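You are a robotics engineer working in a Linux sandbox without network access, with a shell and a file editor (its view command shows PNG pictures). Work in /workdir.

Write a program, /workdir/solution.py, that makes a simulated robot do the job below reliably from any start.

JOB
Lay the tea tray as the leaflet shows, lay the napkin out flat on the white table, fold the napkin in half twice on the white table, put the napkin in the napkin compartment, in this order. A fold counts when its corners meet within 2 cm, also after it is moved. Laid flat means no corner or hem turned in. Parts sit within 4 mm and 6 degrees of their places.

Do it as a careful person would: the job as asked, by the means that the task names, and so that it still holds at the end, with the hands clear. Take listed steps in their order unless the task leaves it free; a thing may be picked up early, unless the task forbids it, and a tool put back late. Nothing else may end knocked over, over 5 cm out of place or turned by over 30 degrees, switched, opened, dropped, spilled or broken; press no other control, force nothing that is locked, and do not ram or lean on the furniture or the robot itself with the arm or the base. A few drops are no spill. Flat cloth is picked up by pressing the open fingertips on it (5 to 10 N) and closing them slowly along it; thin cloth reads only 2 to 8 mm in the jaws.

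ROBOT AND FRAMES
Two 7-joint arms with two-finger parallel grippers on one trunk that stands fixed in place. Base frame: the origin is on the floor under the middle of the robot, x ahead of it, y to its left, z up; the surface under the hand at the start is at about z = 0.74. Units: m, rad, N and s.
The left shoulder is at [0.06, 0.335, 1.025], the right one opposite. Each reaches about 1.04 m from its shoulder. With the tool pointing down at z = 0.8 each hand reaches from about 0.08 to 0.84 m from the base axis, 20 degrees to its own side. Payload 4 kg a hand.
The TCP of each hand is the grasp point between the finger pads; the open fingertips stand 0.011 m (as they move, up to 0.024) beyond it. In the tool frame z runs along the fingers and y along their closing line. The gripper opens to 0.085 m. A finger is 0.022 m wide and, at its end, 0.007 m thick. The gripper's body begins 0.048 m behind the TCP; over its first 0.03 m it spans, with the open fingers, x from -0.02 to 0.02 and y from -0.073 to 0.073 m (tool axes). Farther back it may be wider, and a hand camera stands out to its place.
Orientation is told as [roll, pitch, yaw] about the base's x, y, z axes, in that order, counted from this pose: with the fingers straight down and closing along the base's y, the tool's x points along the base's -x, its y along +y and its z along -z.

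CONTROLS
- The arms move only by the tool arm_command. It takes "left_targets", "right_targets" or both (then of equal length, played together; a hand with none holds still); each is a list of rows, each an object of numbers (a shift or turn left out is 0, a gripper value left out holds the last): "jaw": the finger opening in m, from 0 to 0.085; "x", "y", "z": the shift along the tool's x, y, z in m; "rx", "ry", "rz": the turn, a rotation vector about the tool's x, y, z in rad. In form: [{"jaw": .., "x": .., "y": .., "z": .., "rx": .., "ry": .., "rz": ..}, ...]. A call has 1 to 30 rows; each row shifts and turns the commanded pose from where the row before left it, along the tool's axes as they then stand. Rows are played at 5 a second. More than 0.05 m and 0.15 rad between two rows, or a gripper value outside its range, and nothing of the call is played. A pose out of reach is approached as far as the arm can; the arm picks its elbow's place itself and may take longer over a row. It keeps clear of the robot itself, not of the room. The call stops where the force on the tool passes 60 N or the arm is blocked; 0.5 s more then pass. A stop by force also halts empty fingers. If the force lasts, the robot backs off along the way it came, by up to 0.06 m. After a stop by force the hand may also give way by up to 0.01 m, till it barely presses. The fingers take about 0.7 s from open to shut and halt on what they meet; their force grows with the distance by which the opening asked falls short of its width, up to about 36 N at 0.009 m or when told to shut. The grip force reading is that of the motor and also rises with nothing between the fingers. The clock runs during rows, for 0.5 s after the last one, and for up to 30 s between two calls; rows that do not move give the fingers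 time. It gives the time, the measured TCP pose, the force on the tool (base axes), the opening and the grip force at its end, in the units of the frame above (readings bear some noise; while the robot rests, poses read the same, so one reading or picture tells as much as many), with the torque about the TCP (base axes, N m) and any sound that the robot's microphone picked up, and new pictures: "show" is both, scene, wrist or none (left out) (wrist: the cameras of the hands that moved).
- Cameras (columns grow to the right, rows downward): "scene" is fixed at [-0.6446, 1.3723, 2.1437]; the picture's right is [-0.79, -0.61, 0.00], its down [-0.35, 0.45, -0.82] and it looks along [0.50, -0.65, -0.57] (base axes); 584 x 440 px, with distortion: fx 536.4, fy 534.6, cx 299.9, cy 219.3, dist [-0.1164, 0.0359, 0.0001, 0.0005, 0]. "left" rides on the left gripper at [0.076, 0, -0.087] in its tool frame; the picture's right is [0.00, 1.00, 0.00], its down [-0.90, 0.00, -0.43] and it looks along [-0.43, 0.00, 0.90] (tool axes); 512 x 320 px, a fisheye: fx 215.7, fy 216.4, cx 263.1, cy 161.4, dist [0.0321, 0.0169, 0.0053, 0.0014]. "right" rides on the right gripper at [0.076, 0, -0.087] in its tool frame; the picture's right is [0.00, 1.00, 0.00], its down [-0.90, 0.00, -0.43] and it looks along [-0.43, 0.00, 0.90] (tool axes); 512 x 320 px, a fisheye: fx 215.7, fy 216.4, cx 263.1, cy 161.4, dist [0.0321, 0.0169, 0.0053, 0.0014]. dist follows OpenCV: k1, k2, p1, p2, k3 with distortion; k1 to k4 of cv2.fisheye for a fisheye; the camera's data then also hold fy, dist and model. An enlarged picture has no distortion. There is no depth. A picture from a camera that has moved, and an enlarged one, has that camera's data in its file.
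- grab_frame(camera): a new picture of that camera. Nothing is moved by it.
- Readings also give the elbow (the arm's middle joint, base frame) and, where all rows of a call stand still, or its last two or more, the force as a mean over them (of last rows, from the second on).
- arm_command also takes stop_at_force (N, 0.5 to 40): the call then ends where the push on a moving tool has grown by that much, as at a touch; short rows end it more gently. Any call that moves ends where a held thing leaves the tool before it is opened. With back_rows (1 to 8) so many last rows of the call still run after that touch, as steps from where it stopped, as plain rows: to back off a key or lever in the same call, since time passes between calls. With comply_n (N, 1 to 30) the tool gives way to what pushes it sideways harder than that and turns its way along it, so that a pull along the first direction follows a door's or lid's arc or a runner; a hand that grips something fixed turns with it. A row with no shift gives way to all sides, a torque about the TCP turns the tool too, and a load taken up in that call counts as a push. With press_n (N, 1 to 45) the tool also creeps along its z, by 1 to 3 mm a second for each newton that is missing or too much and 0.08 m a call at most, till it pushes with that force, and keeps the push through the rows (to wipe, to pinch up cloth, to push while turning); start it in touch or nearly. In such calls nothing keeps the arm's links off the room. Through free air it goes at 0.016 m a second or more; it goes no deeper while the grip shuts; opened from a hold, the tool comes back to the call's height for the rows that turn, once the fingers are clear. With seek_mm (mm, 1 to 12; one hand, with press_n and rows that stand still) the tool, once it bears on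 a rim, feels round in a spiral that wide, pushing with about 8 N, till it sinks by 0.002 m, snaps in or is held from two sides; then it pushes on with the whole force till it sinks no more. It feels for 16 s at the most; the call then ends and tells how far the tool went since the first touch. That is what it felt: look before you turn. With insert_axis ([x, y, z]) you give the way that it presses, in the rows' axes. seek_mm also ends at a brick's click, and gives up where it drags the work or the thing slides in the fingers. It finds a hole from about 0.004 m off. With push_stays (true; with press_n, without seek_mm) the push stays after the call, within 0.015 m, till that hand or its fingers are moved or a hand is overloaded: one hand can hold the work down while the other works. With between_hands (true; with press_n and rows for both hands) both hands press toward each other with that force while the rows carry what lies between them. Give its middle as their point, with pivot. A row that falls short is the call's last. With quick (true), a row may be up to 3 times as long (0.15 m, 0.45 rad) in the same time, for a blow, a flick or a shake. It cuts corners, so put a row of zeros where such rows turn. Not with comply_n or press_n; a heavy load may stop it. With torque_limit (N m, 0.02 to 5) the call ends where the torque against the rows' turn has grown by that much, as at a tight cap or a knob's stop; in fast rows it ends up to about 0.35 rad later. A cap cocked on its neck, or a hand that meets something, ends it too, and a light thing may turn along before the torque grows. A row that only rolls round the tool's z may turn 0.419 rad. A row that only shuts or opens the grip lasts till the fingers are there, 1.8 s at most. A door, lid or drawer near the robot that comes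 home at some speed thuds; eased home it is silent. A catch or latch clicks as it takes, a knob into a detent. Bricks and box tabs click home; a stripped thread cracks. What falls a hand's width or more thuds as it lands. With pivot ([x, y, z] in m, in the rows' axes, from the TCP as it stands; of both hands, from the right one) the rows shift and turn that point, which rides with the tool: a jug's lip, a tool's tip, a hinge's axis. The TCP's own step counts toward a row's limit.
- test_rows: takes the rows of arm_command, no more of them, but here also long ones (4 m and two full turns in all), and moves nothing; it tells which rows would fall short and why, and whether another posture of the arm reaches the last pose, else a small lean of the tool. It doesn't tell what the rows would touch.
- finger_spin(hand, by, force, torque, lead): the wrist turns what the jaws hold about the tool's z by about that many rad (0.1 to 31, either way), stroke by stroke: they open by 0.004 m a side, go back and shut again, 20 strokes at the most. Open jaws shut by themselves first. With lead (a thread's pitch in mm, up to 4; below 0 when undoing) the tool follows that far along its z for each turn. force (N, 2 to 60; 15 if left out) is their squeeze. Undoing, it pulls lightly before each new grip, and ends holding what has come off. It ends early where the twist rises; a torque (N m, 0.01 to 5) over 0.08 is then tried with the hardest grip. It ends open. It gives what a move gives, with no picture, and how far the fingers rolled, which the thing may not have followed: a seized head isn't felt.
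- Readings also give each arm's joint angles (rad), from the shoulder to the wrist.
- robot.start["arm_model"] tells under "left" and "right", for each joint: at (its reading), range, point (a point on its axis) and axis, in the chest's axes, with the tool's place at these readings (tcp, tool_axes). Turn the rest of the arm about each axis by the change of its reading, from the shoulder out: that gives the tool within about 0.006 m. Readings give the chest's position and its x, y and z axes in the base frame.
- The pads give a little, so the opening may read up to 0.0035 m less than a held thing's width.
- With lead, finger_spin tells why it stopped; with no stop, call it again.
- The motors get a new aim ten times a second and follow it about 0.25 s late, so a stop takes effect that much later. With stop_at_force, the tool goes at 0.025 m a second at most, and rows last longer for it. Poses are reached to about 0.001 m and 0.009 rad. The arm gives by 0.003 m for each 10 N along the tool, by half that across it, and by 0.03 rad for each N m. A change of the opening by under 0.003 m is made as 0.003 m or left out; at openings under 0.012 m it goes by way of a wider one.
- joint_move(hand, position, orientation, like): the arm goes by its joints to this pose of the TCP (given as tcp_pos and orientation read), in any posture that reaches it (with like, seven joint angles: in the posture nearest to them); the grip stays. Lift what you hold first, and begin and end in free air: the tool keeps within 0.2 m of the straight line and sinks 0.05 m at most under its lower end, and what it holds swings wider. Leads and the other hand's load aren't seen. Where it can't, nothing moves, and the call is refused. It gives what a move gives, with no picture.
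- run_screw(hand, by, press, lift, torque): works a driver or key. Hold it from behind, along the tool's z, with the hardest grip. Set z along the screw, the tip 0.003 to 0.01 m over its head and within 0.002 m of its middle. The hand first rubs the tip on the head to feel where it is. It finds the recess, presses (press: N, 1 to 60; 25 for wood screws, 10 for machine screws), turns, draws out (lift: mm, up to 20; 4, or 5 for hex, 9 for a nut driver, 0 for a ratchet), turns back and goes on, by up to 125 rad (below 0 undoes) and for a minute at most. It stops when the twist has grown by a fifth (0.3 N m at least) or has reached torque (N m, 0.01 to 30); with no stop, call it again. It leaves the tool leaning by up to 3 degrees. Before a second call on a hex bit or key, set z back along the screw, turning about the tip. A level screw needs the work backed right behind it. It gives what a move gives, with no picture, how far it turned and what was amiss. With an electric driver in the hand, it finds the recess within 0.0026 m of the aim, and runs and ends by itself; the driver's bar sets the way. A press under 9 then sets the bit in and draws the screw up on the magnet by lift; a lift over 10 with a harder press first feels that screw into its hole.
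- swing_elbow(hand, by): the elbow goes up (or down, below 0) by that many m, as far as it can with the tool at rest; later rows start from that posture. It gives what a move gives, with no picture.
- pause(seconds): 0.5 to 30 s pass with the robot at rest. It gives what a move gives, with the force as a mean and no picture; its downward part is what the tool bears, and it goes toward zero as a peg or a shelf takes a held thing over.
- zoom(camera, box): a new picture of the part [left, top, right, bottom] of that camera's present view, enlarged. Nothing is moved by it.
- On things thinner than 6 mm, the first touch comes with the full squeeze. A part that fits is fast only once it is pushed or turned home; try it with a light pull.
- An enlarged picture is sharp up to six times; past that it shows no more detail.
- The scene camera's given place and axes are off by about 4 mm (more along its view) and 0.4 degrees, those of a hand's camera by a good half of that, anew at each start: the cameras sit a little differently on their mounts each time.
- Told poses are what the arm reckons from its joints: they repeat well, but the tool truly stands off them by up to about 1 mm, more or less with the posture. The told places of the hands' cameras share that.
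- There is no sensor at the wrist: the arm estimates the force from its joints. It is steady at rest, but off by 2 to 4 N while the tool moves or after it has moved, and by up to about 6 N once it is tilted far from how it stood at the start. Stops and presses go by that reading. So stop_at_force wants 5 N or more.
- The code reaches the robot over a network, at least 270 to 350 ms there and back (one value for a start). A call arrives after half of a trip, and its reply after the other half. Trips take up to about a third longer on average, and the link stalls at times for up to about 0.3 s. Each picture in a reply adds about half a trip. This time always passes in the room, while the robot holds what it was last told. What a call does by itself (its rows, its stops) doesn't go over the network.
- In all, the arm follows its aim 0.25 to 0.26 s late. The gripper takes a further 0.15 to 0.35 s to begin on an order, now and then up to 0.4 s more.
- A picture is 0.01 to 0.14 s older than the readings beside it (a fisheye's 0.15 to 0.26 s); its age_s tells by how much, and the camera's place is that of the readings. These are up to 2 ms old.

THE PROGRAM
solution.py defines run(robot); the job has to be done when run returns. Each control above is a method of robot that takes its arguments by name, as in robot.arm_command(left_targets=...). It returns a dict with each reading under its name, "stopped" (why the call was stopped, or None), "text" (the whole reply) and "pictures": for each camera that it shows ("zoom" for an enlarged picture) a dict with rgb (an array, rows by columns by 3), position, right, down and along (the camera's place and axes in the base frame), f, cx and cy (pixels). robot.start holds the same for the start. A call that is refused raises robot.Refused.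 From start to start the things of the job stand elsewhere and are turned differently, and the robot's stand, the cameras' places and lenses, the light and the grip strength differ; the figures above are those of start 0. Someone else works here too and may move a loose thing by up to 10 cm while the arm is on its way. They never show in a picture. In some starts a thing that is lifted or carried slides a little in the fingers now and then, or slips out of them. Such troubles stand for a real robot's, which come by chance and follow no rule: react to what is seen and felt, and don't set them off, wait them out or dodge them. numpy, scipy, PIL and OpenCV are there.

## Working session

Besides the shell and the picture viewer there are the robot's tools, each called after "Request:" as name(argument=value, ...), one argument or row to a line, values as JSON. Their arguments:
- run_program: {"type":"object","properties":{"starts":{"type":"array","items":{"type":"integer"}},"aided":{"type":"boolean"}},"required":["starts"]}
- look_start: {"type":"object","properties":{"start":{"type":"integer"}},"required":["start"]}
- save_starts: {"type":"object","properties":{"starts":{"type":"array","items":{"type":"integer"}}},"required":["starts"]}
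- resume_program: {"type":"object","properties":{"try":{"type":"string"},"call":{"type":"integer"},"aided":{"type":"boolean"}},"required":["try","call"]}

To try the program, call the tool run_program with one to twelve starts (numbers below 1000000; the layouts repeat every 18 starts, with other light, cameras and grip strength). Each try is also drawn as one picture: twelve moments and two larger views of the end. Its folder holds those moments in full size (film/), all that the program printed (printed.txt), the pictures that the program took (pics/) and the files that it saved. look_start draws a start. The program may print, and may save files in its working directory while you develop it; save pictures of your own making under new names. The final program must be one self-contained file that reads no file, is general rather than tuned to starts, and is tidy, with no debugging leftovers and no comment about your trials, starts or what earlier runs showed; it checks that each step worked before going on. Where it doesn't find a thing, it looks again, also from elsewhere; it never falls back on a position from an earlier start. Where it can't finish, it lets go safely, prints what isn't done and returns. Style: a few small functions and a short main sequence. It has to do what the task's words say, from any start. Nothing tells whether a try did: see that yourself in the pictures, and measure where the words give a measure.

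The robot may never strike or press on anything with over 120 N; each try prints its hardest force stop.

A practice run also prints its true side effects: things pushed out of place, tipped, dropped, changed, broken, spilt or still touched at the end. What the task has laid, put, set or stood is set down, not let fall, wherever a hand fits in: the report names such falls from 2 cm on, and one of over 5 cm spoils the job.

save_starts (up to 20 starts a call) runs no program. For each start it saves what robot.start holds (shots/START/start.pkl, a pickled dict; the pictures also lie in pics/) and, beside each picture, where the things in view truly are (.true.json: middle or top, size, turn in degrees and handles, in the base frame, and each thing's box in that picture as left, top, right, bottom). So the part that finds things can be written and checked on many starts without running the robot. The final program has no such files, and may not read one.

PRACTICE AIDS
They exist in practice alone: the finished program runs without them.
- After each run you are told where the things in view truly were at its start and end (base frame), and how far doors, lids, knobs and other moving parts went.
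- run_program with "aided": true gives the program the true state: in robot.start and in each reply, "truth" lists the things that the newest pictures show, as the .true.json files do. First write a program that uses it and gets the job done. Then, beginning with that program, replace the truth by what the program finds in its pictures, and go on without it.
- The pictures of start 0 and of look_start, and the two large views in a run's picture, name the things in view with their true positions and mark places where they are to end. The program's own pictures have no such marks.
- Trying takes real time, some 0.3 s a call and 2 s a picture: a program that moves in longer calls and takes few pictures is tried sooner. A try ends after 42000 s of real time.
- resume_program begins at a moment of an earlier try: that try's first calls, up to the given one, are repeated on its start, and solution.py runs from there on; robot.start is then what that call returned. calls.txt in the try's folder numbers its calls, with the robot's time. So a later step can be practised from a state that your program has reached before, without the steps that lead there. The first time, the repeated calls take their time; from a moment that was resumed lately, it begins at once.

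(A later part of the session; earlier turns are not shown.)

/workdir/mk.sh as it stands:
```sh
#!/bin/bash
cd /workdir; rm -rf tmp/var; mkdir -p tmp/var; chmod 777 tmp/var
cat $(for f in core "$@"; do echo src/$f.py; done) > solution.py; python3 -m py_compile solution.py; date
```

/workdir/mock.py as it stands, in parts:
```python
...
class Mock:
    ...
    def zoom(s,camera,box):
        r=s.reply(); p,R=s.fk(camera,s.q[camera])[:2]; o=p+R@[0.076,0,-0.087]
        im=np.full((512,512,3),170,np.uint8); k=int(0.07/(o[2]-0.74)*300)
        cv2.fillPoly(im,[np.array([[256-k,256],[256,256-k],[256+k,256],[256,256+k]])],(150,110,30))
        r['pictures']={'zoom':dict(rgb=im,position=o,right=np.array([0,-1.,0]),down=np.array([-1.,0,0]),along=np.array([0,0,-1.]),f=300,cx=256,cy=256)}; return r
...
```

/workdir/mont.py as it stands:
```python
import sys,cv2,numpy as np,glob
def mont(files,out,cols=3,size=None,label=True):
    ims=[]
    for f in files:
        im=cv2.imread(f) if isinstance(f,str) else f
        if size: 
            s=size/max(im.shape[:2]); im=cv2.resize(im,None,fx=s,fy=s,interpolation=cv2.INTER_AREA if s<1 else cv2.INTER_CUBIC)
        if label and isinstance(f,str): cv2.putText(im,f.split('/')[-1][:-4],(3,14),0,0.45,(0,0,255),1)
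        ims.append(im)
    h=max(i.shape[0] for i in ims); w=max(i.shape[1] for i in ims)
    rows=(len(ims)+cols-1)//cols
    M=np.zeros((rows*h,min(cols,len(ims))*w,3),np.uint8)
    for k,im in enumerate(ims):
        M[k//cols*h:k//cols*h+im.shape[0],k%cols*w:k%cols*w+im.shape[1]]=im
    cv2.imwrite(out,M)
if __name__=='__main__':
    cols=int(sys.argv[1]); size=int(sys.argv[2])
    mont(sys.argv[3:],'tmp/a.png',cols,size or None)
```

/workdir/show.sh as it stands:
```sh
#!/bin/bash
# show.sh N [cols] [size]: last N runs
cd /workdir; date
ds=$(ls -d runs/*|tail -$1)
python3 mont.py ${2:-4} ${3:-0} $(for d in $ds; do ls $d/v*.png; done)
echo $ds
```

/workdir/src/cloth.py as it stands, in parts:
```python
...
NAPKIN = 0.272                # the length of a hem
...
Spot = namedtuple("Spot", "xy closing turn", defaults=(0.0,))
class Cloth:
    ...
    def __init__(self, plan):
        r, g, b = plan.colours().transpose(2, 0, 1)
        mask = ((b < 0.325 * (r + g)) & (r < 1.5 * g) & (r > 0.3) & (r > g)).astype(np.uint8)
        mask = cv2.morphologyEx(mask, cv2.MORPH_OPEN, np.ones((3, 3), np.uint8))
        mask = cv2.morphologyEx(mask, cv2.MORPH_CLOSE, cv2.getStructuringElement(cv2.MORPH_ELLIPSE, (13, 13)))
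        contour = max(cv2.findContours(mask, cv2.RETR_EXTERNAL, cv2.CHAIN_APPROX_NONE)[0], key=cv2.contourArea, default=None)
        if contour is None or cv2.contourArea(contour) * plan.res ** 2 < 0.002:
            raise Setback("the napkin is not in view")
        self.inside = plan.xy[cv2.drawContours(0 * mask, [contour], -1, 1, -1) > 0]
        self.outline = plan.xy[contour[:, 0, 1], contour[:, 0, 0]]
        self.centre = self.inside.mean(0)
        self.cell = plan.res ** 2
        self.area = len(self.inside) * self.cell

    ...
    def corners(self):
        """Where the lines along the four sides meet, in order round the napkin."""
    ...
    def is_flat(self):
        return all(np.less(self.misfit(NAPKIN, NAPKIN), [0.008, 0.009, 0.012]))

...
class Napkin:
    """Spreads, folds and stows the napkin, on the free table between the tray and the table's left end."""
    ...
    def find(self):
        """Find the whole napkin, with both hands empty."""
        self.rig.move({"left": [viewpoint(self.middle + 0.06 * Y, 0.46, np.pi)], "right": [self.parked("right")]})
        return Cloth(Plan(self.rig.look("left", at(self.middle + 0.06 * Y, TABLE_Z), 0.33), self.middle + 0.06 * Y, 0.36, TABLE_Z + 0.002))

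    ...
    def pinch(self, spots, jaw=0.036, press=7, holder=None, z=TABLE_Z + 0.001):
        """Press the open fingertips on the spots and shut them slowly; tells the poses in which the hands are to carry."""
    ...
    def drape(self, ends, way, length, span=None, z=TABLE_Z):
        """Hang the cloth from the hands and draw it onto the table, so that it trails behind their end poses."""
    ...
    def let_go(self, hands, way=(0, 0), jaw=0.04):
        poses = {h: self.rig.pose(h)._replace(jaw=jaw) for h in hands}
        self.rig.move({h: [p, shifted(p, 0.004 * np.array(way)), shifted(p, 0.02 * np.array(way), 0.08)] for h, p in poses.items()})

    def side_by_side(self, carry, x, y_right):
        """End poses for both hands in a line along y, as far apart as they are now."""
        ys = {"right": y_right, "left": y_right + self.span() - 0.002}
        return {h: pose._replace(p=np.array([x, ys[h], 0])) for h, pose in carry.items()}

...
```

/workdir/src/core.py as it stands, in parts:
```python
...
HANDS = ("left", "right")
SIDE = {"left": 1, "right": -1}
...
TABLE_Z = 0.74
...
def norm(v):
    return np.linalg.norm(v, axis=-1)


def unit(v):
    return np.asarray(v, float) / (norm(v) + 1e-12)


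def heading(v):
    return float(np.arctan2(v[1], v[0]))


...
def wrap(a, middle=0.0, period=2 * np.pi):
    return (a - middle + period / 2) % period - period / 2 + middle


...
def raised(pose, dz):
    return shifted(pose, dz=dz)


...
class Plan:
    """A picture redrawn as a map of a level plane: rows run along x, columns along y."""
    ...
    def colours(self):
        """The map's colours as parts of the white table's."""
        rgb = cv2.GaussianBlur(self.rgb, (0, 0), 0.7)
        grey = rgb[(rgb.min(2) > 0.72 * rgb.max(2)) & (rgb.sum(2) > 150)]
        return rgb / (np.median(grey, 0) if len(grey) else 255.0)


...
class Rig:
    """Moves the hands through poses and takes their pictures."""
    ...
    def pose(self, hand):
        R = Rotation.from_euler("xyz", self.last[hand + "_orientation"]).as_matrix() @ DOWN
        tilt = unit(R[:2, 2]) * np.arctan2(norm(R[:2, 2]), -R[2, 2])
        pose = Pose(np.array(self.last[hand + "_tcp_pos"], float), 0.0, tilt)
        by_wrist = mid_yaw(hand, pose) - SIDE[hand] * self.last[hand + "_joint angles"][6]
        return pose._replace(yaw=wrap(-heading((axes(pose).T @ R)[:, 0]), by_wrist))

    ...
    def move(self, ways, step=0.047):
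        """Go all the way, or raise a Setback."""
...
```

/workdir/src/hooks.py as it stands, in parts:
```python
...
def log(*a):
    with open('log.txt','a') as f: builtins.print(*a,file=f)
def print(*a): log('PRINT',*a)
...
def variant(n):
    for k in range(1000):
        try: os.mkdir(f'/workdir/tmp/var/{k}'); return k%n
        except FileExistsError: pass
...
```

Request:
run_program(
  starts=[0,1,2,3,4,5,6,7],
  aided=true,
)

```text
start 0: the program ran to its end; ended at 25 s after 10 calls; force stops 0; side effects: none; picture: runs/021_start0/film.png
truly, at the start (base frame, m): coaster middle [0.31, -0.322, 0.748], turned 69.0 degrees; teacup middle [0.455, -0.35, 0.773], turned 64.0 degrees; teacup cover middle [0.455, -0.486, 0.753], turned 114.0 degrees; sugar pot middle [0.655, -0.3, 0.761], turned -74.0 degrees; sugar pot lid middle [0.302, -0.48, 0.753], turned 175.0 degrees; creamer middle [0.635, -0.384, 0.766], turned 82.0 degrees; napkin middle [0.447, 0.116, 0.761], its own corners [[0.492, 0.134, 0.741], [0.442, 0.212, 0.745], [0.367, 0.141, 0.741], [0.504, 0.073, 0.741]], 21% lying open; white table top [0.595, 0.07, 0.74], turned 90.0 degrees; napkin compartment top [0.395, -0.13, 0.746], turned -90.0 degrees; leaflet middle [0.773, 0.061, 0.873], turned -95.0 degrees; tea tray middle [0.455, -0.13, 0.749], turned -90.0 degrees
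truly, at the end (base frame, m): coaster middle [0.31, -0.322, 0.748], turned 69.0 degrees; teacup middle [0.455, -0.35, 0.773], turned 64.0 degrees; teacup cover middle [0.455, -0.486, 0.753], turned 114.0 degrees; sugar pot middle [0.655, -0.3, 0.761], turned -74.0 degrees; sugar pot lid middle [0.302, -0.48, 0.753], turned 175.0 degrees; creamer middle [0.635, -0.384, 0.766], turned 82.0 degrees; napkin middle [0.447, 0.116, 0.761], its own corners [[0.492, 0.134, 0.741], [0.442, 0.212, 0.745], [0.367, 0.141, 0.741], [0.504, 0.073, 0.741]], 21% lying open; white table top [0.595, 0.07, 0.74], turned 90.0 degrees; napkin compartment top [0.395, -0.13, 0.746], turned -90.0 degrees; tea tray middle [0.455, -0.13, 0.749], turned -90.0 degrees

start 1: the program ran to its end; ended at 25 s after 10 calls; force stops 0; side effects: none; picture: runs/021_start1/film.png
truly, at the start (base frame, m): coaster middle [0.567, -0.6, 0.748], turned -93.0 degrees; teacup middle [0.568, -0.435, 0.773], turned -3.0 degrees; teacup cover middle [0.773, -0.371, 0.753], turned 66.0 degrees; sugar pot middle [0.772, -0.468, 0.761], turned 69.0 degrees; sugar pot lid middle [0.459, -0.358, 0.753], turned 23.0 degrees; creamer middle [0.488, -0.433, 0.766], turned -80.0 degrees; napkin middle [0.568, 0.082, 0.759], its own corners [[0.606, 0.104, 0.741], [0.562, 0.174, 0.755], [0.485, 0.065, 0.741], [0.655, 0.054, 0.754]], 23% lying open; white table top [0.745, 0.02, 0.74], turned 90.0 degrees; napkin compartment top [0.545, -0.18, 0.746], turned -90.0 degrees; tea tray middle [0.605, -0.18, 0.749], turned -90.0 degrees
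truly, at the end (base frame, m): coaster middle [0.567, -0.6, 0.748], turned -93.0 degrees; teacup middle [0.568, -0.435, 0.773], turned -3.0 degrees; teacup cover middle [0.773, -0.371, 0.753], turned 66.0 degrees; sugar pot middle [0.772, -0.468, 0.761], turned 69.0 degrees; sugar pot lid middle [0.459, -0.358, 0.753], turned 23.0 degrees; creamer middle [0.488, -0.433, 0.766], turned -80.0 degrees; napkin middle [0.568, 0.082, 0.759], its own corners [[0.606, 0.104, 0.741], [0.562, 0.174, 0.755], [0.485, 0.065, 0.741], [0.655, 0.054, 0.754]], 23% lying open; white table top [0.745, 0.02, 0.74], turned 90.0 degrees; napkin compartment top [0.545, -0.18, 0.746], turned -90.0 degrees; tea tray middle [0.605, -0.18, 0.749], turned -90.0 degrees

start 2: the program ran to its end; ended at 25 s after 10 calls; force stops 0; side effects: none; picture: runs/021_start2/film.png
truly, at the start (base frame, m): coaster middle [0.547, -0.357, 0.748], turned -9.0 degrees; teacup middle [0.65, -0.443, 0.773], turned 155.0 degrees; teacup cover middle [0.483, -0.519, 0.753], turned 31.0 degrees; sugar pot middle [0.875, -0.331, 0.761], turned -6.0 degrees; sugar pot lid middle [0.605, -0.556, 0.753], turned -175.0 degrees; creamer middle [0.759, -0.413, 0.766], turned -24.0 degrees; napkin middle [0.585, 0.082, 0.758], its own corners [[0.624, 0.098, 0.741], [0.577, 0.166, 0.744], [0.513, 0.071, 0.763], [0.655, 0.009, 0.741]], 23% lying open; white table top [0.695, 0.02, 0.74], turned 90.0 degrees; napkin compartment top [0.495, -0.18, 0.746], turned -90.0 degrees; tea tray middle [0.555, -0.18, 0.749], turned -90.0 degrees; leaflet middle [0.891, -0.06, 0.873], turned -80.0 degrees
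truly, at the end (base frame, m): coaster middle [0.547, -0.357, 0.748], turned -9.0 degrees; teacup middle [0.65, -0.443, 0.773], turned 155.0 degrees; teacup cover middle [0.483, -0.519, 0.753], turned 31.0 degrees; sugar pot middle [0.875, -0.331, 0.761], turned -6.0 degrees; sugar pot lid middle [0.605, -0.556, 0.753], turned -175.0 degrees; creamer middle [0.759, -0.413, 0.766], turned -24.0 degrees; napkin middle [0.585, 0.082, 0.758], its own corners [[0.624, 0.098, 0.741], [0.577, 0.166, 0.744], [0.513, 0.071, 0.763], [0.655, 0.009, 0.741]], 23% lying open; white table top [0.695, 0.02, 0.74], turned 90.0 degrees; napkin compartment top [0.495, -0.18, 0.746], turned -90.0 degrees; tea tray middle [0.555, -0.18, 0.749], turned -90.0 degrees

start 3: the program ran to its end; ended at 37 s after 13 calls; force stops 0; side effects: none; picture: runs/021_start3/film.png
truly, at the start (base frame, m): coaster middle [0.467, -0.528, 0.748], turned -74.0 degrees; teacup middle [0.689, -0.342, 0.773], turned -92.0 degrees; teacup cover middle [0.527, -0.423, 0.753], turned 123.0 degrees; sugar pot middle [0.817, -0.382, 0.761], turned -69.0 degrees; sugar pot lid middle [0.581, -0.314, 0.753], turned 122.0 degrees; creamer middle [0.686, -0.474, 0.766], turned -137.0 degrees; napkin middle [0.533, 0.193, 0.757], its own corners [[0.596, 0.203, 0.741], [0.561, 0.266, 0.755], [0.448, 0.284, 0.744], [0.58, 0.165, 0.741]], 22% lying open; white table top [0.745, 0.07, 0.74], turned 90.0 degrees; napkin compartment top [0.545, -0.13, 0.746], turned -90.0 degrees; tea tray middle [0.605, -0.13, 0.749], turned -90.0 degrees
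truly, at the end (base frame, m): coaster middle [0.467, -0.528, 0.748], turned -74.0 degrees; teacup middle [0.689, -0.342, 0.773], turned -92.0 degrees; teacup cover middle [0.527, -0.423, 0.753], turned 123.0 degrees; sugar pot middle [0.817, -0.382, 0.761], turned -69.0 degrees; sugar pot lid middle [0.581, -0.314, 0.753], turned 122.0 degrees; creamer middle [0.686, -0.474, 0.766], turned -137.0 degrees; napkin middle [0.533, 0.193, 0.757], its own corners [[0.596, 0.203, 0.741], [0.561, 0.266, 0.755], [0.448, 0.284, 0.744], [0.58, 0.165, 0.741]], 22% lying open; white table top [0.745, 0.07, 0.74], turned 90.0 degrees; napkin compartment top [0.545, -0.13, 0.746], turned -90.0 degrees; tea tray middle [0.605, -0.13, 0.749], turned -90.0 degrees

start 4: the program ran to its end; ended at 36 s after 13 calls; force stops 0; side effects: none; picture: runs/021_start4/film.png
truly, at the start (base frame, m): coaster middle [0.405, -0.452, 0.748], turned 19.0 degrees; teacup middle [0.485, -0.381, 0.773], turned 88.0 degrees; teacup cover middle [0.544, -0.584, 0.753], turned -167.0 degrees; sugar pot middle [0.667, -0.355, 0.761], turned -56.0 degrees; sugar pot lid middle [0.629, -0.443, 0.753], turned 61.0 degrees; creamer middle [0.726, -0.475, 0.766], turned 172.0 degrees; napkin middle [0.47, 0.114, 0.755], its own corners [[0.527, 0.142, 0.741], [0.562, 0.179, 0.754], [0.421, 0.19, 0.741], [0.51, 0.068, 0.741]], 24% lying open; white table top [0.695, 0.02, 0.74], turned 90.0 degrees; napkin compartment top [0.495, -0.18, 0.746], turned -90.0 degrees; tea tray middle [0.555, -0.18, 0.749], turned -90.0 degrees
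truly, at the end (base frame, m): coaster middle [0.405, -0.452, 0.748], turned 19.0 degrees; teacup middle [0.485, -0.381, 0.773], turned 88.0 degrees; teacup cover middle [0.544, -0.584, 0.753], turned -167.0 degrees; sugar pot middle [0.667, -0.355, 0.761], turned -56.0 degrees; sugar pot lid middle [0.629, -0.443, 0.753], turned 61.0 degrees; creamer middle [0.726, -0.475, 0.766], turned 172.0 degrees; napkin middle [0.47, 0.114, 0.755], its own corners [[0.527, 0.142, 0.741], [0.562, 0.179, 0.754], [0.421, 0.19, 0.741], [0.51, 0.068, 0.741]], 24% lying open; white table top [0.695, 0.02, 0.74], turned 90.0 degrees; napkin compartment top [0.494, -0.18, 0.746], turned -90.0 degrees; tea tray middle [0.555, -0.18, 0.749], turned -90.0 degrees

start 5: the program ran to its end; ended at 118 s after 38 calls; force stops 0; side effects: none; picture: runs/021_start5/film.png
truly, at the start (base frame, m): coaster middle [0.348, -0.352, 0.748], turned 33.0 degrees; teacup middle [0.452, -0.306, 0.773], turned 22.0 degrees; teacup cover middle [0.317, -0.481, 0.753], turned -88.0 degrees; sugar pot middle [0.549, -0.309, 0.761], turned -9.0 degrees; sugar pot lid middle [0.614, -0.463, 0.753], turned 15.0 degrees; creamer middle [0.389, -0.471, 0.766], turned -130.0 degrees; napkin middle [0.411, 0.18, 0.762], its own corners [[0.465, 0.207, 0.741], [0.393, 0.261, 0.753], [0.35, 0.23, 0.741], [0.454, 0.182, 0.77]], 19% lying open; white table top [0.595, 0.07, 0.74], turned 90.0 degrees; napkin compartment top [0.395, -0.13, 0.746], turned -90.0 degrees; tea tray middle [0.455, -0.13, 0.749], turned -90.0 degrees; leaflet middle [0.791, -0.005, 0.873], turned -81.0 degrees
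truly, at the end (base frame, m): coaster middle [0.348, -0.352, 0.748], turned 33.0 degrees; teacup middle [0.452, -0.306, 0.773], turned 22.0 degrees; teacup cover middle [0.317, -0.481, 0.753], turned -88.0 degrees; sugar pot middle [0.549, -0.309, 0.761], turned -9.0 degrees; sugar pot lid middle [0.614, -0.463, 0.753], turned 15.0 degrees; creamer middle [0.389, -0.471, 0.766], turned -130.0 degrees; napkin middle [0.498, 0.151, 0.747], its own corners [[0.596, 0.307, 0.751], [0.344, 0.234, 0.748], [0.462, 0.061, 0.746], [0.536, 0.101, 0.741]], 67% lying open; white table top [0.595, 0.07, 0.74], turned 90.0 degrees; napkin compartment top [0.394, -0.13, 0.746], turned -90.0 degrees; tea tray middle [0.455, -0.13, 0.749], turned -90.0 degrees

start 6: the program ran to its end; ended at 49 s after 13 calls; force stops 0; side effects: none; picture: runs/021_start6/film.png
truly, at the start (base frame, m): coaster middle [0.442, -0.368, 0.748], turned 110.0 degrees; teacup middle [0.564, -0.359, 0.773], turned 159.0 degrees; teacup cover middle [0.468, -0.464, 0.753], turned 102.0 degrees; sugar pot middle [0.672, -0.334, 0.761], turned 48.0 degrees; sugar pot lid middle [0.71, -0.468, 0.753], turned -171.0 degrees; creamer middle [0.552, -0.527, 0.766], turned 165.0 degrees; napkin middle [0.6, 0.237, 0.759], its own corners [[0.65, 0.242, 0.741], [0.605, 0.327, 0.741], [0.568, 0.289, 0.764], [0.624, 0.123, 0.742]], 20% lying open; white table top [0.695, 0.07, 0.74], turned 90.0 degrees; napkin compartment top [0.495, -0.13, 0.746], turned -90.0 degrees; tea tray middle [0.555, -0.13, 0.749], turned -90.0 degrees; leaflet middle [0.862, -0.029, 0.873], turned -94.0 degrees
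truly, at the end (base frame, m): coaster middle [0.442, -0.368, 0.748], turned 110.0 degrees; teacup middle [0.564, -0.359, 0.773], turned 159.0 degrees; teacup cover middle [0.468, -0.464, 0.753], turned 102.0 degrees; sugar pot middle [0.672, -0.334, 0.761], turned 48.0 degrees; sugar pot lid middle [0.71, -0.468, 0.753], turned -171.0 degrees; creamer middle [0.552, -0.527, 0.766], turned 165.0 degrees; napkin middle [0.6, 0.237, 0.759], its own corners [[0.65, 0.242, 0.741], [0.605, 0.327, 0.741], [0.568, 0.289, 0.764], [0.624, 0.123, 0.742]], 20% lying open; white table top [0.695, 0.07, 0.74], turned 90.0 degrees; napkin compartment top [0.495, -0.13, 0.746], turned -90.0 degrees; tea tray middle [0.555, -0.13, 0.749], turned -90.0 degrees

start 7: the program ran to its end; ended at 136 s after 48 calls; force stops 0; side effects: none; picture: runs/021_start7/film.png
truly, at the start (base frame, m): coaster middle [0.618, -0.35, 0.748], turned -149.0 degrees; teacup middle [0.797, -0.225, 0.773], turned -95.0 degrees; teacup cover middle [0.496, -0.379, 0.753], turned 51.0 degrees; sugar pot middle [0.604, -0.241, 0.761], turned 2.0 degrees; sugar pot lid middle [0.63, -0.475, 0.753], turned 136.0 degrees; creamer middle [0.423, -0.244, 0.766], turned 80.0 degrees; napkin middle [0.423, 0.24, 0.76], its own corners [[0.477, 0.258, 0.741], [0.423, 0.329, 0.744], [0.374, 0.301, 0.741], [0.437, 0.124, 0.778]], 24% lying open; white table top [0.645, 0.12, 0.74], turned 90.0 degrees; napkin compartment top [0.445, -0.08, 0.746], turned -90.0 degrees; tea tray middle [0.505, -0.08, 0.749], turned -90.0 degrees; leaflet middle [0.862, 0.088, 0.873], turned -90.0 degrees
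truly, at the end (base frame, m): coaster middle [0.618, -0.35, 0.748], turned -149.0 degrees; teacup middle [0.797, -0.225, 0.773], turned -95.0 degrees; teacup cover middle [0.496, -0.379, 0.753], turned 51.0 degrees; sugar pot middle [0.604, -0.241, 0.761], turned 2.0 degrees; sugar pot lid middle [0.63, -0.475, 0.753], turned 136.0 degrees; creamer middle [0.423, -0.244, 0.766], turned 80.0 degrees; napkin middle [0.516, 0.231, 0.747], its own corners [[0.654, 0.347, 0.752], [0.425, 0.364, 0.747], [0.404, 0.106, 0.753], [0.637, 0.121, 0.742]], 71% lying open; white table top [0.645, 0.12, 0.74], turned 90.0 degrees; napkin compartment top [0.445, -0.08, 0.746], turned -90.0 degrees; tea tray middle [0.505, -0.08, 0.749], turned -90.0 degrees
```

```bash
cd /workdir; for s in 0 3 5 7; do echo == $s; cat runs/021_start$s/log.txt | cut -c1-200; done; python3 mont.py 6 260 runs/021_start[03]/v00.png runs/021_start[57]/v*.png
```

```text
== 0
VIEW 0 area 0.42 sides [87, 311, 104, 323] misfit [12, 29] ([[0.492, 0.134, 0.741], [0.442, 0.212, 0.745], [0.367, 0.141, 0.741], [0.504, 0.073, 0.741]], 0.21)
DO untangle
SETBACK the napkin is out of the left hand's reach
VIEW 1 area 0.35 sides [286, 100, 331, 85] misfit [19, 40] ([[0.492, 0.134, 0.741], [0.442, 0.212, 0.745], [0.367, 0.141, 0.741], [0.504, 0.073, 0.741]], 0.21)
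end t 24.1 real 39 | l jaw 85.1 p [0.395, 0.247, 1.101] yaw 180 tilt 10 F [2, -1, 3] | r jaw 85.1 p [0.42, -0.21, 1.001] yaw -180 tilt 0 F [-1, 0, 1]
== 3
VIEW 0 area 0.42 sides [334, 95, 302, 106] misfit [16, 10] ([[0.596, 0.203, 0.741], [0.561, 0.266, 0.755], [0.448, 0.284, 0.744], [0.58, 0.165, 0.741]], 0.22)
DO untangle
  STOPPED stopped in row 1 (left hand): the held thing left the tool; the commanded pose is now the measured one
  hold t 23.0 real 41 | l jaw 0.0 p [0.501, -0.036, 0.794] yaw 93 tilt 0 F [-3, 2, -1]
SETBACK the left hand has no hold of the napkin
VIEW 1 area 0.42 sides [88, 328, 103, 315] misfit [21, 17] ([[0.596, 0.203, 0.741], [0.561, 0.266, 0.755], [0.448, 0.284, 0.744], [0.58, 0.165, 0.741]], 0.22)
end t 35.9 real 61 | l jaw 85.0 p [0.544, 0.246, 1.102] yaw 180 tilt 10 F [-1, 4, -3] | r jaw 84.6 p [0.42, -0.21, 1.001] yaw -180 tilt 0 F [0, -1, 0]
== 5
VIEW 0 area 0.43 sides [88, 330, 109, 319] misfit [13, 16] ([[0.465, 0.207, 0.741], [0.393, 0.261, 0.753], [0.35, 0.23, 0.741], [0.454, 0.182, 0.77]], 0.19)
DO untangle
  STOPPED stopped in row 1 (left hand): the held thing left the tool; the commanded pose is now the measured one
  hold t 17.2 real 28 | l jaw 36.7 p [0.312, -0.059, 0.799] yaw 123 tilt 0 F [0, 1, 0]
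  hold t 23.1 real 36 | l jaw 36.4 p [0.46, 0.514, 1.129] yaw 270 tilt 0 F [0, 1, 1]
  laid t 28.1 real 50 | l jaw 36.4 p [0.462, 0.112, 0.776] yaw 270 tilt 0 F [1, 0, -2]
VIEW 1 area 0.03 sides [50, 72, 33, 68] misfit [15, 13] ([[0.465, 0.207, 0.741], [0.394, 0.259, 0.753], [0.35, 0.227, 0.741], [0.46, 0.136, 0.757]], 0.22)
  hold t 49.4 real 172 | l jaw 2.3 p [0.409, 0.237, 0.795] yaw 132 tilt 0 F [2, 0, 0]
  hold t 52.1 real 190 | l jaw 2.3 p [0.46, 0.055, 1.129] yaw 90 tilt 0 F [2, 1, -1]
  laid t 56.3 real 218 | l jaw 2.3 p [0.46, 0.459, 0.776] yaw 90 tilt 0 F [1, 0, 3]
VIEW 2 area 0.07 sides [24, 132, 54, 131] misfit [15, 12] ([[0.508, 0.336, 0.741], [0.465, 0.485, 0.764], [0.453, 0.281, 0.753], [0.494, 0.285, 0.741]], 0.29)
  hold t 75.9 real 379 | r jaw 2.0 p [0.503, 0.26, 0.79] yaw -63 tilt 13 F [2, 0, -2]
  hold t 79.2 real 406 | l jaw 2.3 p [0.562, 0.273, 0.954] yaw 90 tilt 0 F [1, 0, 0] | r jaw 2.0 p [0.562, 0.071, 0.953] yaw -90 tilt 0 F [2, 1, -1]
  STOPPED stopped in row 9 (left hand): the force on the tool changed by as much as was asked; the commanded pose now li
  hold t 83.3 real 439 | l jaw 2.3 p [0.562, 0.342, 0.955] yaw 90 tilt 1 F [1, -4, 1] | r jaw 2.0 p [0.561, 0.076, 0.954] yaw -90 tilt 1 F [2, 3, -2]
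  stretch to 0.325 got 0.257
  laid t 87.3 real 470 | l jaw 2.3 p [0.35, 0.328, 0.776] yaw 90 tilt 0 F [3, -2, 2] | r jaw 2.0 p [0.351, 0.07, 0.776] yaw -90 tilt 0 F [4, 2, 0]
VIEW 3 area 0.34 sides [165, 275, 62, 205] misfit [36, 21] ([[0.497, 0.234, 0.741], [0.359, 0.338, 0.744], [0.464, 0.15, 0.741], [0.402, 0.0, 0.748]], 0.47)
  hold t 101.8 real 575 | l jaw 2.0 p [0.469, 0.218, 0.792] yaw 204 tilt 0 F [0, 0, -3]
  hold t 105.3 real 601 | r jaw 2.0 p [0.28, 0.077, 1.027] yaw -45 tilt 0 F [3, 1, -2] | l jaw 2.0 p [0.28, 0.268, 1.026] yaw 225 tilt 0 F [1, 0, -1]
  stretch to 0.212 got 0.211
  laid t 110.6 real 645 | r jaw 2.0 p [0.569, 0.078, 0.775] yaw -45 tilt 0 F [2, 1, -1] | l jaw 2.0 p [0.57, 0.287, 0.775] yaw 225 tilt 0 F [1, 1, 1]
VIEW 4 area 0.65 sides [260, 235, 145, 253] misfit [22, 21] ([[0.596, 0.307, 0.751], [0.344, 0.234, 0.748], [0.462, 0.061, 0.746], [0.536, 0.101, 0.741]], 0.67)
end t 117.2 real 665 | l jaw 85.1 p [0.395, 0.245, 1.101] yaw 180 tilt 10 F [1, 0, -2] | r jaw 85.1 p [0.421, -0.211, 1.0] yaw -180 tilt 0 F [4, 0, 0]
== 7
VIEW 0 area 0.43 sides [100, 332, 93, 332] misfit [13, 13] ([[0.477, 0.258, 0.741], [0.423, 0.329, 0.744], [0.374, 0.301, 0.741], [0.437, 0.124, 0.778]], 0.24)
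DO untangle
  STOPPED stopped in row 4 (left hand): the held thing left the tool; the commanded pose is now the measured one
  hold t 18.4 real 31 | l jaw 36.8 p [0.369, 0.017, 0.811] yaw 130 tilt 1 F [1, 2, -1]
  hold t 23.3 real 39 | l jaw 36.8 p [0.461, 0.565, 1.127] yaw 270 tilt 0 F [-2, 2, -2]
  laid t 27.8 real 49 | l jaw 36.8 p [0.458, 0.16, 0.776] yaw 270 tilt 0 F [0, 0, -1]
VIEW 1 area 0.04 sides [68, 49, 60, 47] misfit [8, 11] ([[0.477, 0.258, 0.741], [0.423, 0.328, 0.745], [0.343, 0.27, 0.741], [0.444, 0.124, 0.77]], 0.24)
  hold t 43.6 real 137 | l jaw 2.3 p [0.443, 0.304, 0.794] yaw 125 tilt 0 F [-1, 1, -2]
  hold t 46.6 real 161 | l jaw 2.3 p [0.459, 0.105, 1.129] yaw 90 tilt 0 F [0, 2, -2]
  laid t 50.9 real 193 | l jaw 2.3 p [0.461, 0.511, 0.777] yaw 90 tilt 0 F [-1, 1, -1]
VIEW 2 area 0.04 sides [289, 210, 64, 69] misfit [194, 9] ([[0.529, 0.381, 0.741], [0.476, 0.537, 0.751], [0.461, 0.414, 0.741], [0.479, 0.26, 0.741]], 0.28)
  hold t 66.9 real 325 | r jaw 7.5 p [0.465, 0.279, 0.788] yaw -76 tilt 8 F [1, 0, -2]
  hold t 70.0 real 350 | l jaw 2.3 p [0.566, 0.35, 0.953] yaw 90 tilt 0 F [-1, 1, -1] | r jaw 8.1 p [0.567, 0.121, 0.954] yaw -90 tilt 2 F [-2, 0, 0]
  STOPPED stopped in row 7 (left hand): the force on the tool changed by as much as was asked; the commanded pose now li
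  hold t 73.5 real 378 | l jaw 2.3 p [0.567, 0.405, 0.953] yaw 90 tilt 0 F [1, -3, -3] | r jaw 8.1 p [0.565, 0.125, 0.954] yaw -90 tilt 2 F [-1, 3, 0]
  stretch to 0.325 got 0.270
  laid t 77.7 real 412 | l jaw 2.3 p [0.356, 0.392, 0.776] yaw 90 tilt 0 F [0, -2, -1] | r jaw 8.1 p [0.355, 0.12, 0.776] yaw -90 tilt 0 F [0, 2, 1]
VIEW 3 area 0.22 sides [492, 277, 161, 136] misfit [206, 14] ([[0.462, 0.31, 0.741], [0.373, 0.41, 0.749], [0.398, 0.284, 0.741], [0.377, 0.088, 0.745]], 0.32)
  hold t 92.5 real 503 | l jaw 2.0 p [0.439, 0.286, 0.792] yaw 198 tilt 0 F [-1, 1, -1]
  hold t 95.3 real 524 | r jaw 1.7 p [0.328, 0.128, 1.027] yaw -45 tilt 0 F [0, 0, -1] | l jaw 2.0 p [0.328, 0.314, 1.026] yaw 225 tilt 0 F [0, 0, -3]
  stretch to 0.212 got 0.211
  laid t 100.7 real 565 | r jaw 1.7 p [0.62, 0.127, 0.776] yaw -45 tilt 2 F [-1, 2, 0] | l jaw 2.0 p [0.621, 0.339, 0.776] yaw 225 tilt 0 F [0, -1, -1]
VIEW 4 area 0.81 sides [260, 207, 258, 271] misfit [18, 12] ([[0.639, 0.367, 0.749], [0.38, 0.335, 0.747], [0.48, 0.135, 0.741], [0.672, 0.108, 0.743]], 0.82)
DO lay_again
  hold t 118.8 real 630 | l jaw 2.0 p [0.623, 0.322, 0.789] yaw 227 tilt 0 F [-2, -1, -2] | r jaw 1.7 p [0.651, 0.135, 0.788] yaw -212 tilt 25 F [0, 1, -1]
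  hold t 122.7 real 658 | l jaw 2.0 p [0.329, 0.315, 1.026] yaw 225 tilt 0 F [0, 1, 0] | r jaw 1.7 p [0.329, 0.128, 1.027] yaw -225 tilt 0 F [1, 0, 0]
  STOPPED stopped in row 3 (left hand): the force on the tool changed by as much as was asked; the commanded pose now li
  hold t 124.4 real 670 | l jaw 2.0 p [0.329, 0.326, 1.025] yaw 225 tilt 0 F [0, 0, -2] | r jaw 1.7 p [0.328, 0.129, 1.027] yaw -225 tilt 0 F [1, 1, 0]
  stretch to 0.212 got 0.186
  laid t 129.7 real 709 | l jaw 2.0 p [0.62, 0.313, 0.776] yaw 225 tilt 0 F [0, -1, -2] | r jaw 1.7 p [0.62, 0.128, 0.776] yaw -225 tilt 3 F [0, -1, 0]
VIEW 5 area 0.70 sides [232, 246, 196, 231] misfit [15, 30] ([[0.654, 0.347, 0.752], [0.425, 0.364, 0.747], [0.404, 0.106, 0.753], [0.637, 0.121, 0.742]], 0.71)
end t 135.5 real 725 | l jaw 85.3 p [0.444, 0.296, 1.102] yaw 180 tilt 10 F [-2, -1, -2] | r jaw 84.7 p [0.418, -0.16, 0.999] yaw -180 tilt 0 F [1, 0, 0]
```

View /workdir/tmp/a.png

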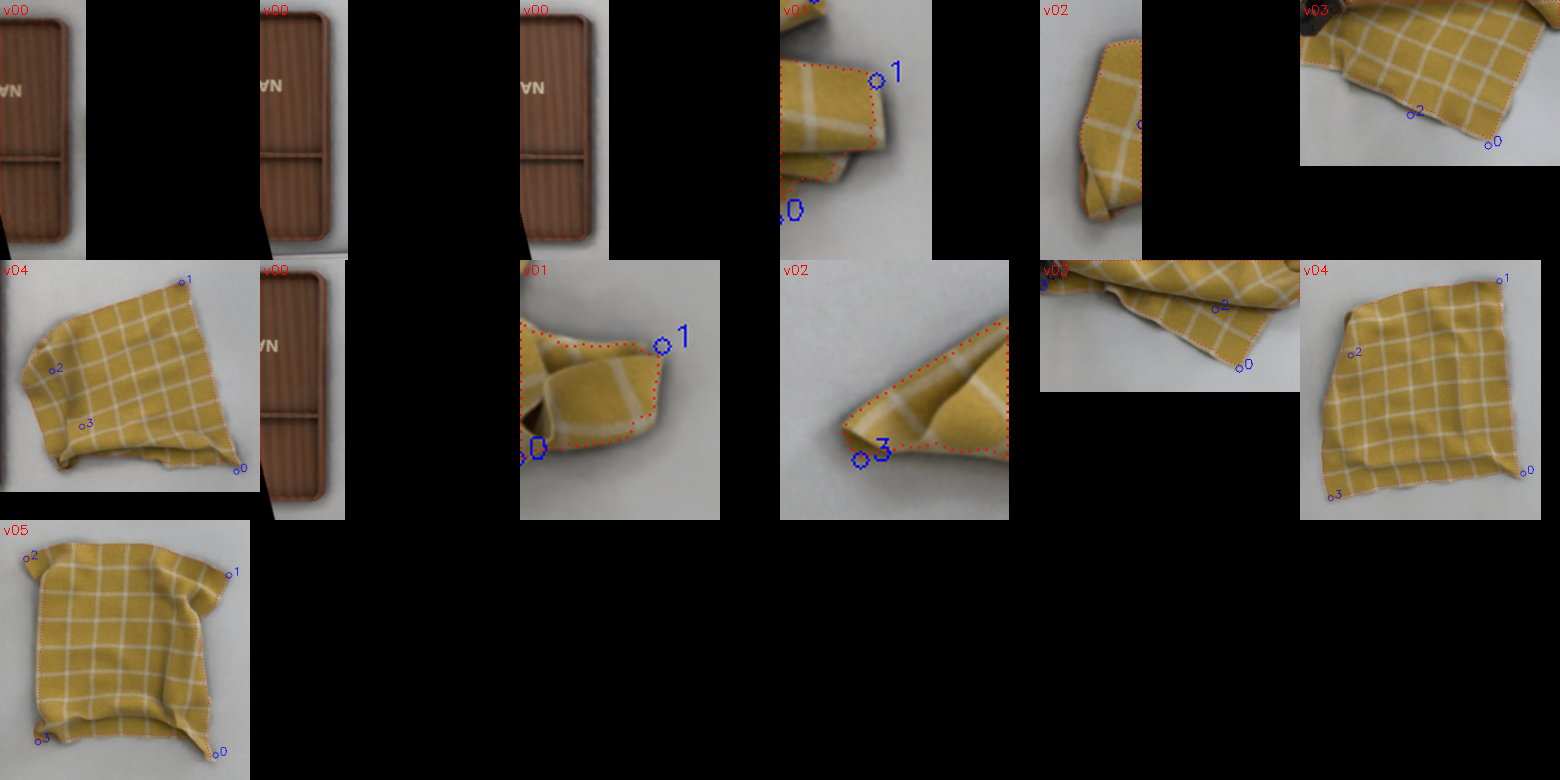

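```bash
cd /workdir; cat > lib.py <<'EOF'
import json,glob,cv2,numpy as np,sys
def load(f):
    d=json.load(open(f[:-4]+'.json')); d={k:(np.array(v) if isinstance(v,list) else v) for k,v in d.items()}
    d['rgb']=np.ascontiguousarray(cv2.imread(f)[...,::-1]); return d
def src(*names):
    g={}; exec(''.join(open(f'/workdir/src/{n}.py').read() for n in names),g); return g
def truth(s):
    T={}
    for c in ('scene','left','right'):
        for t in json.load(open(f'/workdir/shots/{s}/pics/000_{c}.true.json'))['things']: T[t['name']]=t
    return T
EOF
cat runs/021_start0/pics/*zoom.json | head -c 600; echo; python3 - <<'EOF'
from lib import *
globals().update(src('core','cloth'))
for s in range(8):
    pic=load(sorted(glob.glob(f'runs/021_start{s}/pics/*zoom.png'))[0]); T=truth(s)
    c=T['napkin']['centre']; t=T['tea tray']['centre']
    P=Plan(pic,[t[0],t[1]+0.376],0.36,0.745); C=P.colours()
    out=[]
    for q,r in ((c,0.04),([t[0]-0.06,t[1]+0.09],0.025)):
        m=norm(P.xy-q[:2])<r; v=C[m]
        hue=(v[:,1]-v[:,2])/(v[:,0]-v[:,2]+1e-6); sat=1-v[:,2]/(v[:,0]+1e-6)
        out.append([np.percentile(x,[3,50,97]).round(2).tolist() for x in (hue,sat,v[:,0])])
    print(s,np.median(P.rgb[P.rgb.min(2)>0.72*P.rgb.max(2)],0),*out)
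EOF
```

```text
{"position": [0.4553, 0.2463, 1.2006], "right": [-0.0036, -1.0, 0.0001], "down": [-0.9617, 0.0035, 0.274], "along": [-0.274, 0.0009, -0.9617], "f": 286.1, "cx": 257.4, "cy": 346.1, "age_s": 0.208}{"position": [0.4548, 0.2485, 1.2004], "right": [0.001, -1.0, 0.0056], "down": [-0.963, 0.0006, 0.2695], "along": [-0.2695, -0.0056, -0.963], "f": 287.4, "cx": 258.6, "cy": 345.6, "age_s": 0.205}
0 [131. 126. 114.] [[0.65, 0.7, 0.72], [0.21, 0.48, 0.65], [0.43, 0.97, 1.1]] [[0.33, 0.37, 0.4], [0.46, 0.51, 0.55], [0.43, 0.5, 0.56]]
1 [125. 128. 121.] [[0.64, 0.69, 0.72], [0.18, 0.51, 0.71], [0.39, 0.88, 1.12]] [[0.31, 0.36, 0.4], [0.37, 0.49, 0.53], [0.46, 0.54, 0.6]]
2 [128. 131. 123.] [[0.65, 0.7, 0.73], [0.27, 0.53, 0.64], [0.66, 1.0, 1.13]] [[0.26, 0.34, 0.39], [0.32, 0.45, 0.49], [0.5, 0.57, 0.65]]
3 [141. 132. 118.] [[0.66, 0.7, 0.72], [0.29, 0.57, 0.66], [0.75, 0.93, 1.05]] [[0.34, 0.37, 0.39], [0.47, 0.52, 0.55], [0.46, 0.54, 0.6]]
4 [141. 144. 138.] [[0.65, 0.69, 0.72], [0.3, 0.55, 0.67], [0.59, 0.78, 1.16]] [[0.31, 0.35, 0.36], [0.38, 0.45, 0.48], [0.46, 0.53, 0.62]]
5 [123. 128. 127.] [[0.63, 0.68, 0.71], [0.31, 0.52, 0.68], [0.34, 0.8, 1.01]] [[0.33, 0.35, 0.38], [0.44, 0.46, 0.49], [0.53, 0.6, 0.67]]
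6 [157. 149. 131.] [[0.65, 0.7, 0.73], [0.33, 0.6, 0.68], [0.53, 0.85, 0.99]] [[0.36, 0.38, 0.4], [0.47, 0.52, 0.55], [0.44, 0.52, 0.58]]
7 [139. 141. 127.] [[0.65, 0.7, 0.72], [0.23, 0.53, 0.66], [0.53, 0.87, 1.11]] [[0.34, 0.38, 0.4], [0.42, 0.51, 0.54], [0.42, 0.51, 0.58]]
```

```bash
cd /workdir; python3 - <<'EOF'
s=open('src/cloth.py').read()
s=s.replace("""        mask = ((b < 0.325 * (r + g)) & (r < 1.5 * g) & (r > 0.3) & (r > g)).astype(np.uint8)
""","""        mask = ((b < 0.83 * r) & (g - b > 0.58 * (r - b)) & (g - b < 0.9 * (r - b)) & (r > 0.25)).astype(np.uint8)
""")
open('src/cloth.py','w').write(s)
EOF
cat > src/e12.py <<'EOF'
def run(robot):
    rig = Rig(robot)
    v=variant(2); log('variant',v)
    nap=Napkin(rig,np.array([0.505,-0.23]))
    cloth=nap.find(); log(cloth.is_flat())
    C=cloth.corners(); C=C[np.argsort(C[:,0])[:2]]; C=C[np.argsort(-C[:,1])]
    u=unit(C[0]-C[1]); n=np.array([u[1],-u[0]])
    carry=nap.pinch({h:Spot(c-SIDE[h]*u*0.015+n*0.022,heading(n),wrap(-heading(n))) for h,c in zip(HANDS,C)})
    ends=nap.side_by_side(carry,nap.front+0.05,nap.right+0.028)
    if v==0:
        nap.drape(ends,-X,NAPKIN-0.03,span=0.245)
        nap.let_go(HANDS,-X)
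    else:
        nap.drape(ends,-X,NAPKIN-0.03,span=0.245,z=TABLE_Z+0.015)
        rig.move({h:[raised(rig.pose(h),-0.02)] for h in HANDS})
        nap.let_go(HANDS,-X,0.055)
    cloth=nap.find(); log(cloth.is_flat())
EOF
./mk.sh cloth hooks e12
```

```text
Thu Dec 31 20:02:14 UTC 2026
```

Request:
resume_program(
  try="008_start12",
  call=12,
  aided=true,
)

```text
start 12: the program crashed; ended at 54 s after 1 calls; force stops 0; side effects: none; picture: runs/022_start12/film.png
truly, at the start (base frame, m): coaster middle [0.543, -0.565, 0.748], turned -109.0 degrees; teacup middle [0.568, -0.47, 0.773], turned 114.0 degrees; teacup cover middle [0.372, -0.51, 0.753], turned 176.0 degrees; sugar pot middle [0.716, -0.43, 0.761], turned 135.0 degrees; sugar pot lid middle [0.648, -0.561, 0.753], turned 82.0 degrees; creamer middle [0.4, -0.396, 0.766], turned -74.0 degrees; napkin middle [0.49, 0.098, 0.764], its own corners [[0.541, 0.122, 0.741], [0.493, 0.183, 0.76], [0.429, 0.166, 0.743], [0.544, 0.082, 0.757]], 21% lying open; white table top [0.645, -0.03, 0.74], turned 90.0 degrees; napkin compartment top [0.445, -0.23, 0.746], turned -90.0 degrees; tea tray middle [0.505, -0.23, 0.749], turned -90.0 degrees; leaflet middle [0.842, -0.164, 0.873], turned -93.0 degrees
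truly, at the end (base frame, m): coaster middle [0.543, -0.565, 0.748], turned -109.0 degrees; teacup middle [0.568, -0.47, 0.773], turned 114.0 degrees; teacup cover middle [0.372, -0.51, 0.753], turned 176.0 degrees; sugar pot middle [0.716, -0.43, 0.761], turned 135.0 degrees; sugar pot lid middle [0.648, -0.561, 0.753], turned 82.0 degrees; creamer middle [0.4, -0.396, 0.766], turned -74.0 degrees; napkin middle [0.503, 0.082, 0.741], its own corners [[0.372, -0.059, 0.741], [0.366, 0.215, 0.741], [0.639, 0.219, 0.741], [0.644, -0.05, 0.741]], 98% lying open; white table top [0.645, -0.03, 0.74], turned 90.0 degrees; napkin compartment top [0.445, -0.23, 0.746], turned -90.0 degrees; tea tray middle [0.505, -0.23, 0.749], turned -90.0 degrees
Traceback (most recent call last):
  File "solution.py", line 566, in run
    cloth=nap.find(); log(cloth.is_flat())
  File "solution.py", line 351, in find
    return Cloth(Plan(self.rig.look("left", at(self.middle + 0.06 * Y, TABLE_Z), 0.33), self.middle + 0.06 * Y, 0.36, TABLE_Z + 0.002))
                      ~~~~~~~~~~~~~^^^^^^^^^^^^^^^^^^^^^^^^^^^^^^^^^^^^^^^^^^^^^^^^^^^
  File "solution.py", line 215, in look
    **{k: self.robot.start["pictures"][hand][k] for k in ("f", "fy", "cx", "cy", "dist", "model")})
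          ~~~~~~~~~~~~~~~~~~~~~~~~~~~~^^^^^^
KeyError: 'left'
```

Request:
resume_program(
  try="008_start12",
  call=12,
  aided=true,
)

```text
start 12: the program crashed; ended at 54 s after 1 calls; force stops 0; side effects: none; picture: runs/023_start12/film.png
truly, at the start (base frame, m): coaster middle [0.543, -0.565, 0.748], turned -109.0 degrees; teacup middle [0.568, -0.47, 0.773], turned 114.0 degrees; teacup cover middle [0.372, -0.51, 0.753], turned 176.0 degrees; sugar pot middle [0.716, -0.43, 0.761], turned 135.0 degrees; sugar pot lid middle [0.648, -0.561, 0.753], turned 82.0 degrees; creamer middle [0.4, -0.396, 0.766], turned -74.0 degrees; napkin middle [0.49, 0.098, 0.764], its own corners [[0.541, 0.122, 0.741], [0.493, 0.183, 0.76], [0.429, 0.166, 0.743], [0.544, 0.082, 0.757]], 21% lying open; white table top [0.645, -0.03, 0.74], turned 90.0 degrees; napkin compartment top [0.445, -0.23, 0.746], turned -90.0 degrees; tea tray middle [0.505, -0.23, 0.749], turned -90.0 degrees; leaflet middle [0.842, -0.164, 0.873], turned -93.0 degrees
truly, at the end (base frame, m): coaster middle [0.543, -0.565, 0.748], turned -109.0 degrees; teacup middle [0.568, -0.47, 0.773], turned 114.0 degrees; teacup cover middle [0.372, -0.51, 0.753], turned 176.0 degrees; sugar pot middle [0.716, -0.43, 0.761], turned 135.0 degrees; sugar pot lid middle [0.648, -0.561, 0.753], turned 82.0 degrees; creamer middle [0.4, -0.396, 0.766], turned -74.0 degrees; napkin middle [0.503, 0.082, 0.741], its own corners [[0.372, -0.059, 0.741], [0.366, 0.215, 0.741], [0.639, 0.219, 0.741], [0.644, -0.05, 0.741]], 98% lying open; white table top [0.645, -0.03, 0.74], turned 90.0 degrees; napkin compartment top [0.445, -0.23, 0.746], turned -90.0 degrees; tea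 tray middle [0.505, -0.23, 0.749], turned -90.0 degrees
Traceback (most recent call last):
  File "solution.py", line 566, in run
    cloth=nap.find(); log(cloth.is_flat())
  File "solution.py", line 351, in find
    return Cloth(Plan(self.rig.look("left", at(self.middle + 0.06 * Y, TABLE_Z), 0.33), self.middle + 0.06 * Y, 0.36, TABLE_Z + 0.002))
                      ~~~~~~~~~~~~~^^^^^^^^^^^^^^^^^^^^^^^^^^^^^^^^^^^^^^^^^^^^^^^^^^^
  File "solution.py", line 215, in look
    **{k: self.robot.start["pictures"][hand][k] for k in ("f", "fy", "cx", "cy", "dist", "model")})
          ~~~~~~~~~~~~~~~~~~~~~~~~~~~~^^^^^^
KeyError: 'left'
```

```bash
cd /workdir; for d in $(ls -d runs/*|tail -2); do cat $d/log.txt | cut -c1-200; done; ./show.sh 2 4 330
```

```text
variant 0
variant 1
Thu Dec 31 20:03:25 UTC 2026
runs/022_start12 runs/023_start12ls: cannot access 'runs/022_start12/v*.png': No such file or directory
ls: cannot access 'runs/023_start12/v*.png': No such file or directory
Traceback (most recent call last):
  File "/workdir/mont.py", line 18, in <module>
    mont(sys.argv[3:],'tmp/a.png',cols,size or None)
    ~~~~^^^^^^^^^^^^^^^^^^^^^^^^^^^^^^^^^^^^^^^^^^^^
  File "/workdir/mont.py", line 10, in mont
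    h=max(i.shape[0] for i in ims); w=max(i.shape[1] for i in ims)
ValueError: max() iterable argument is empty
```

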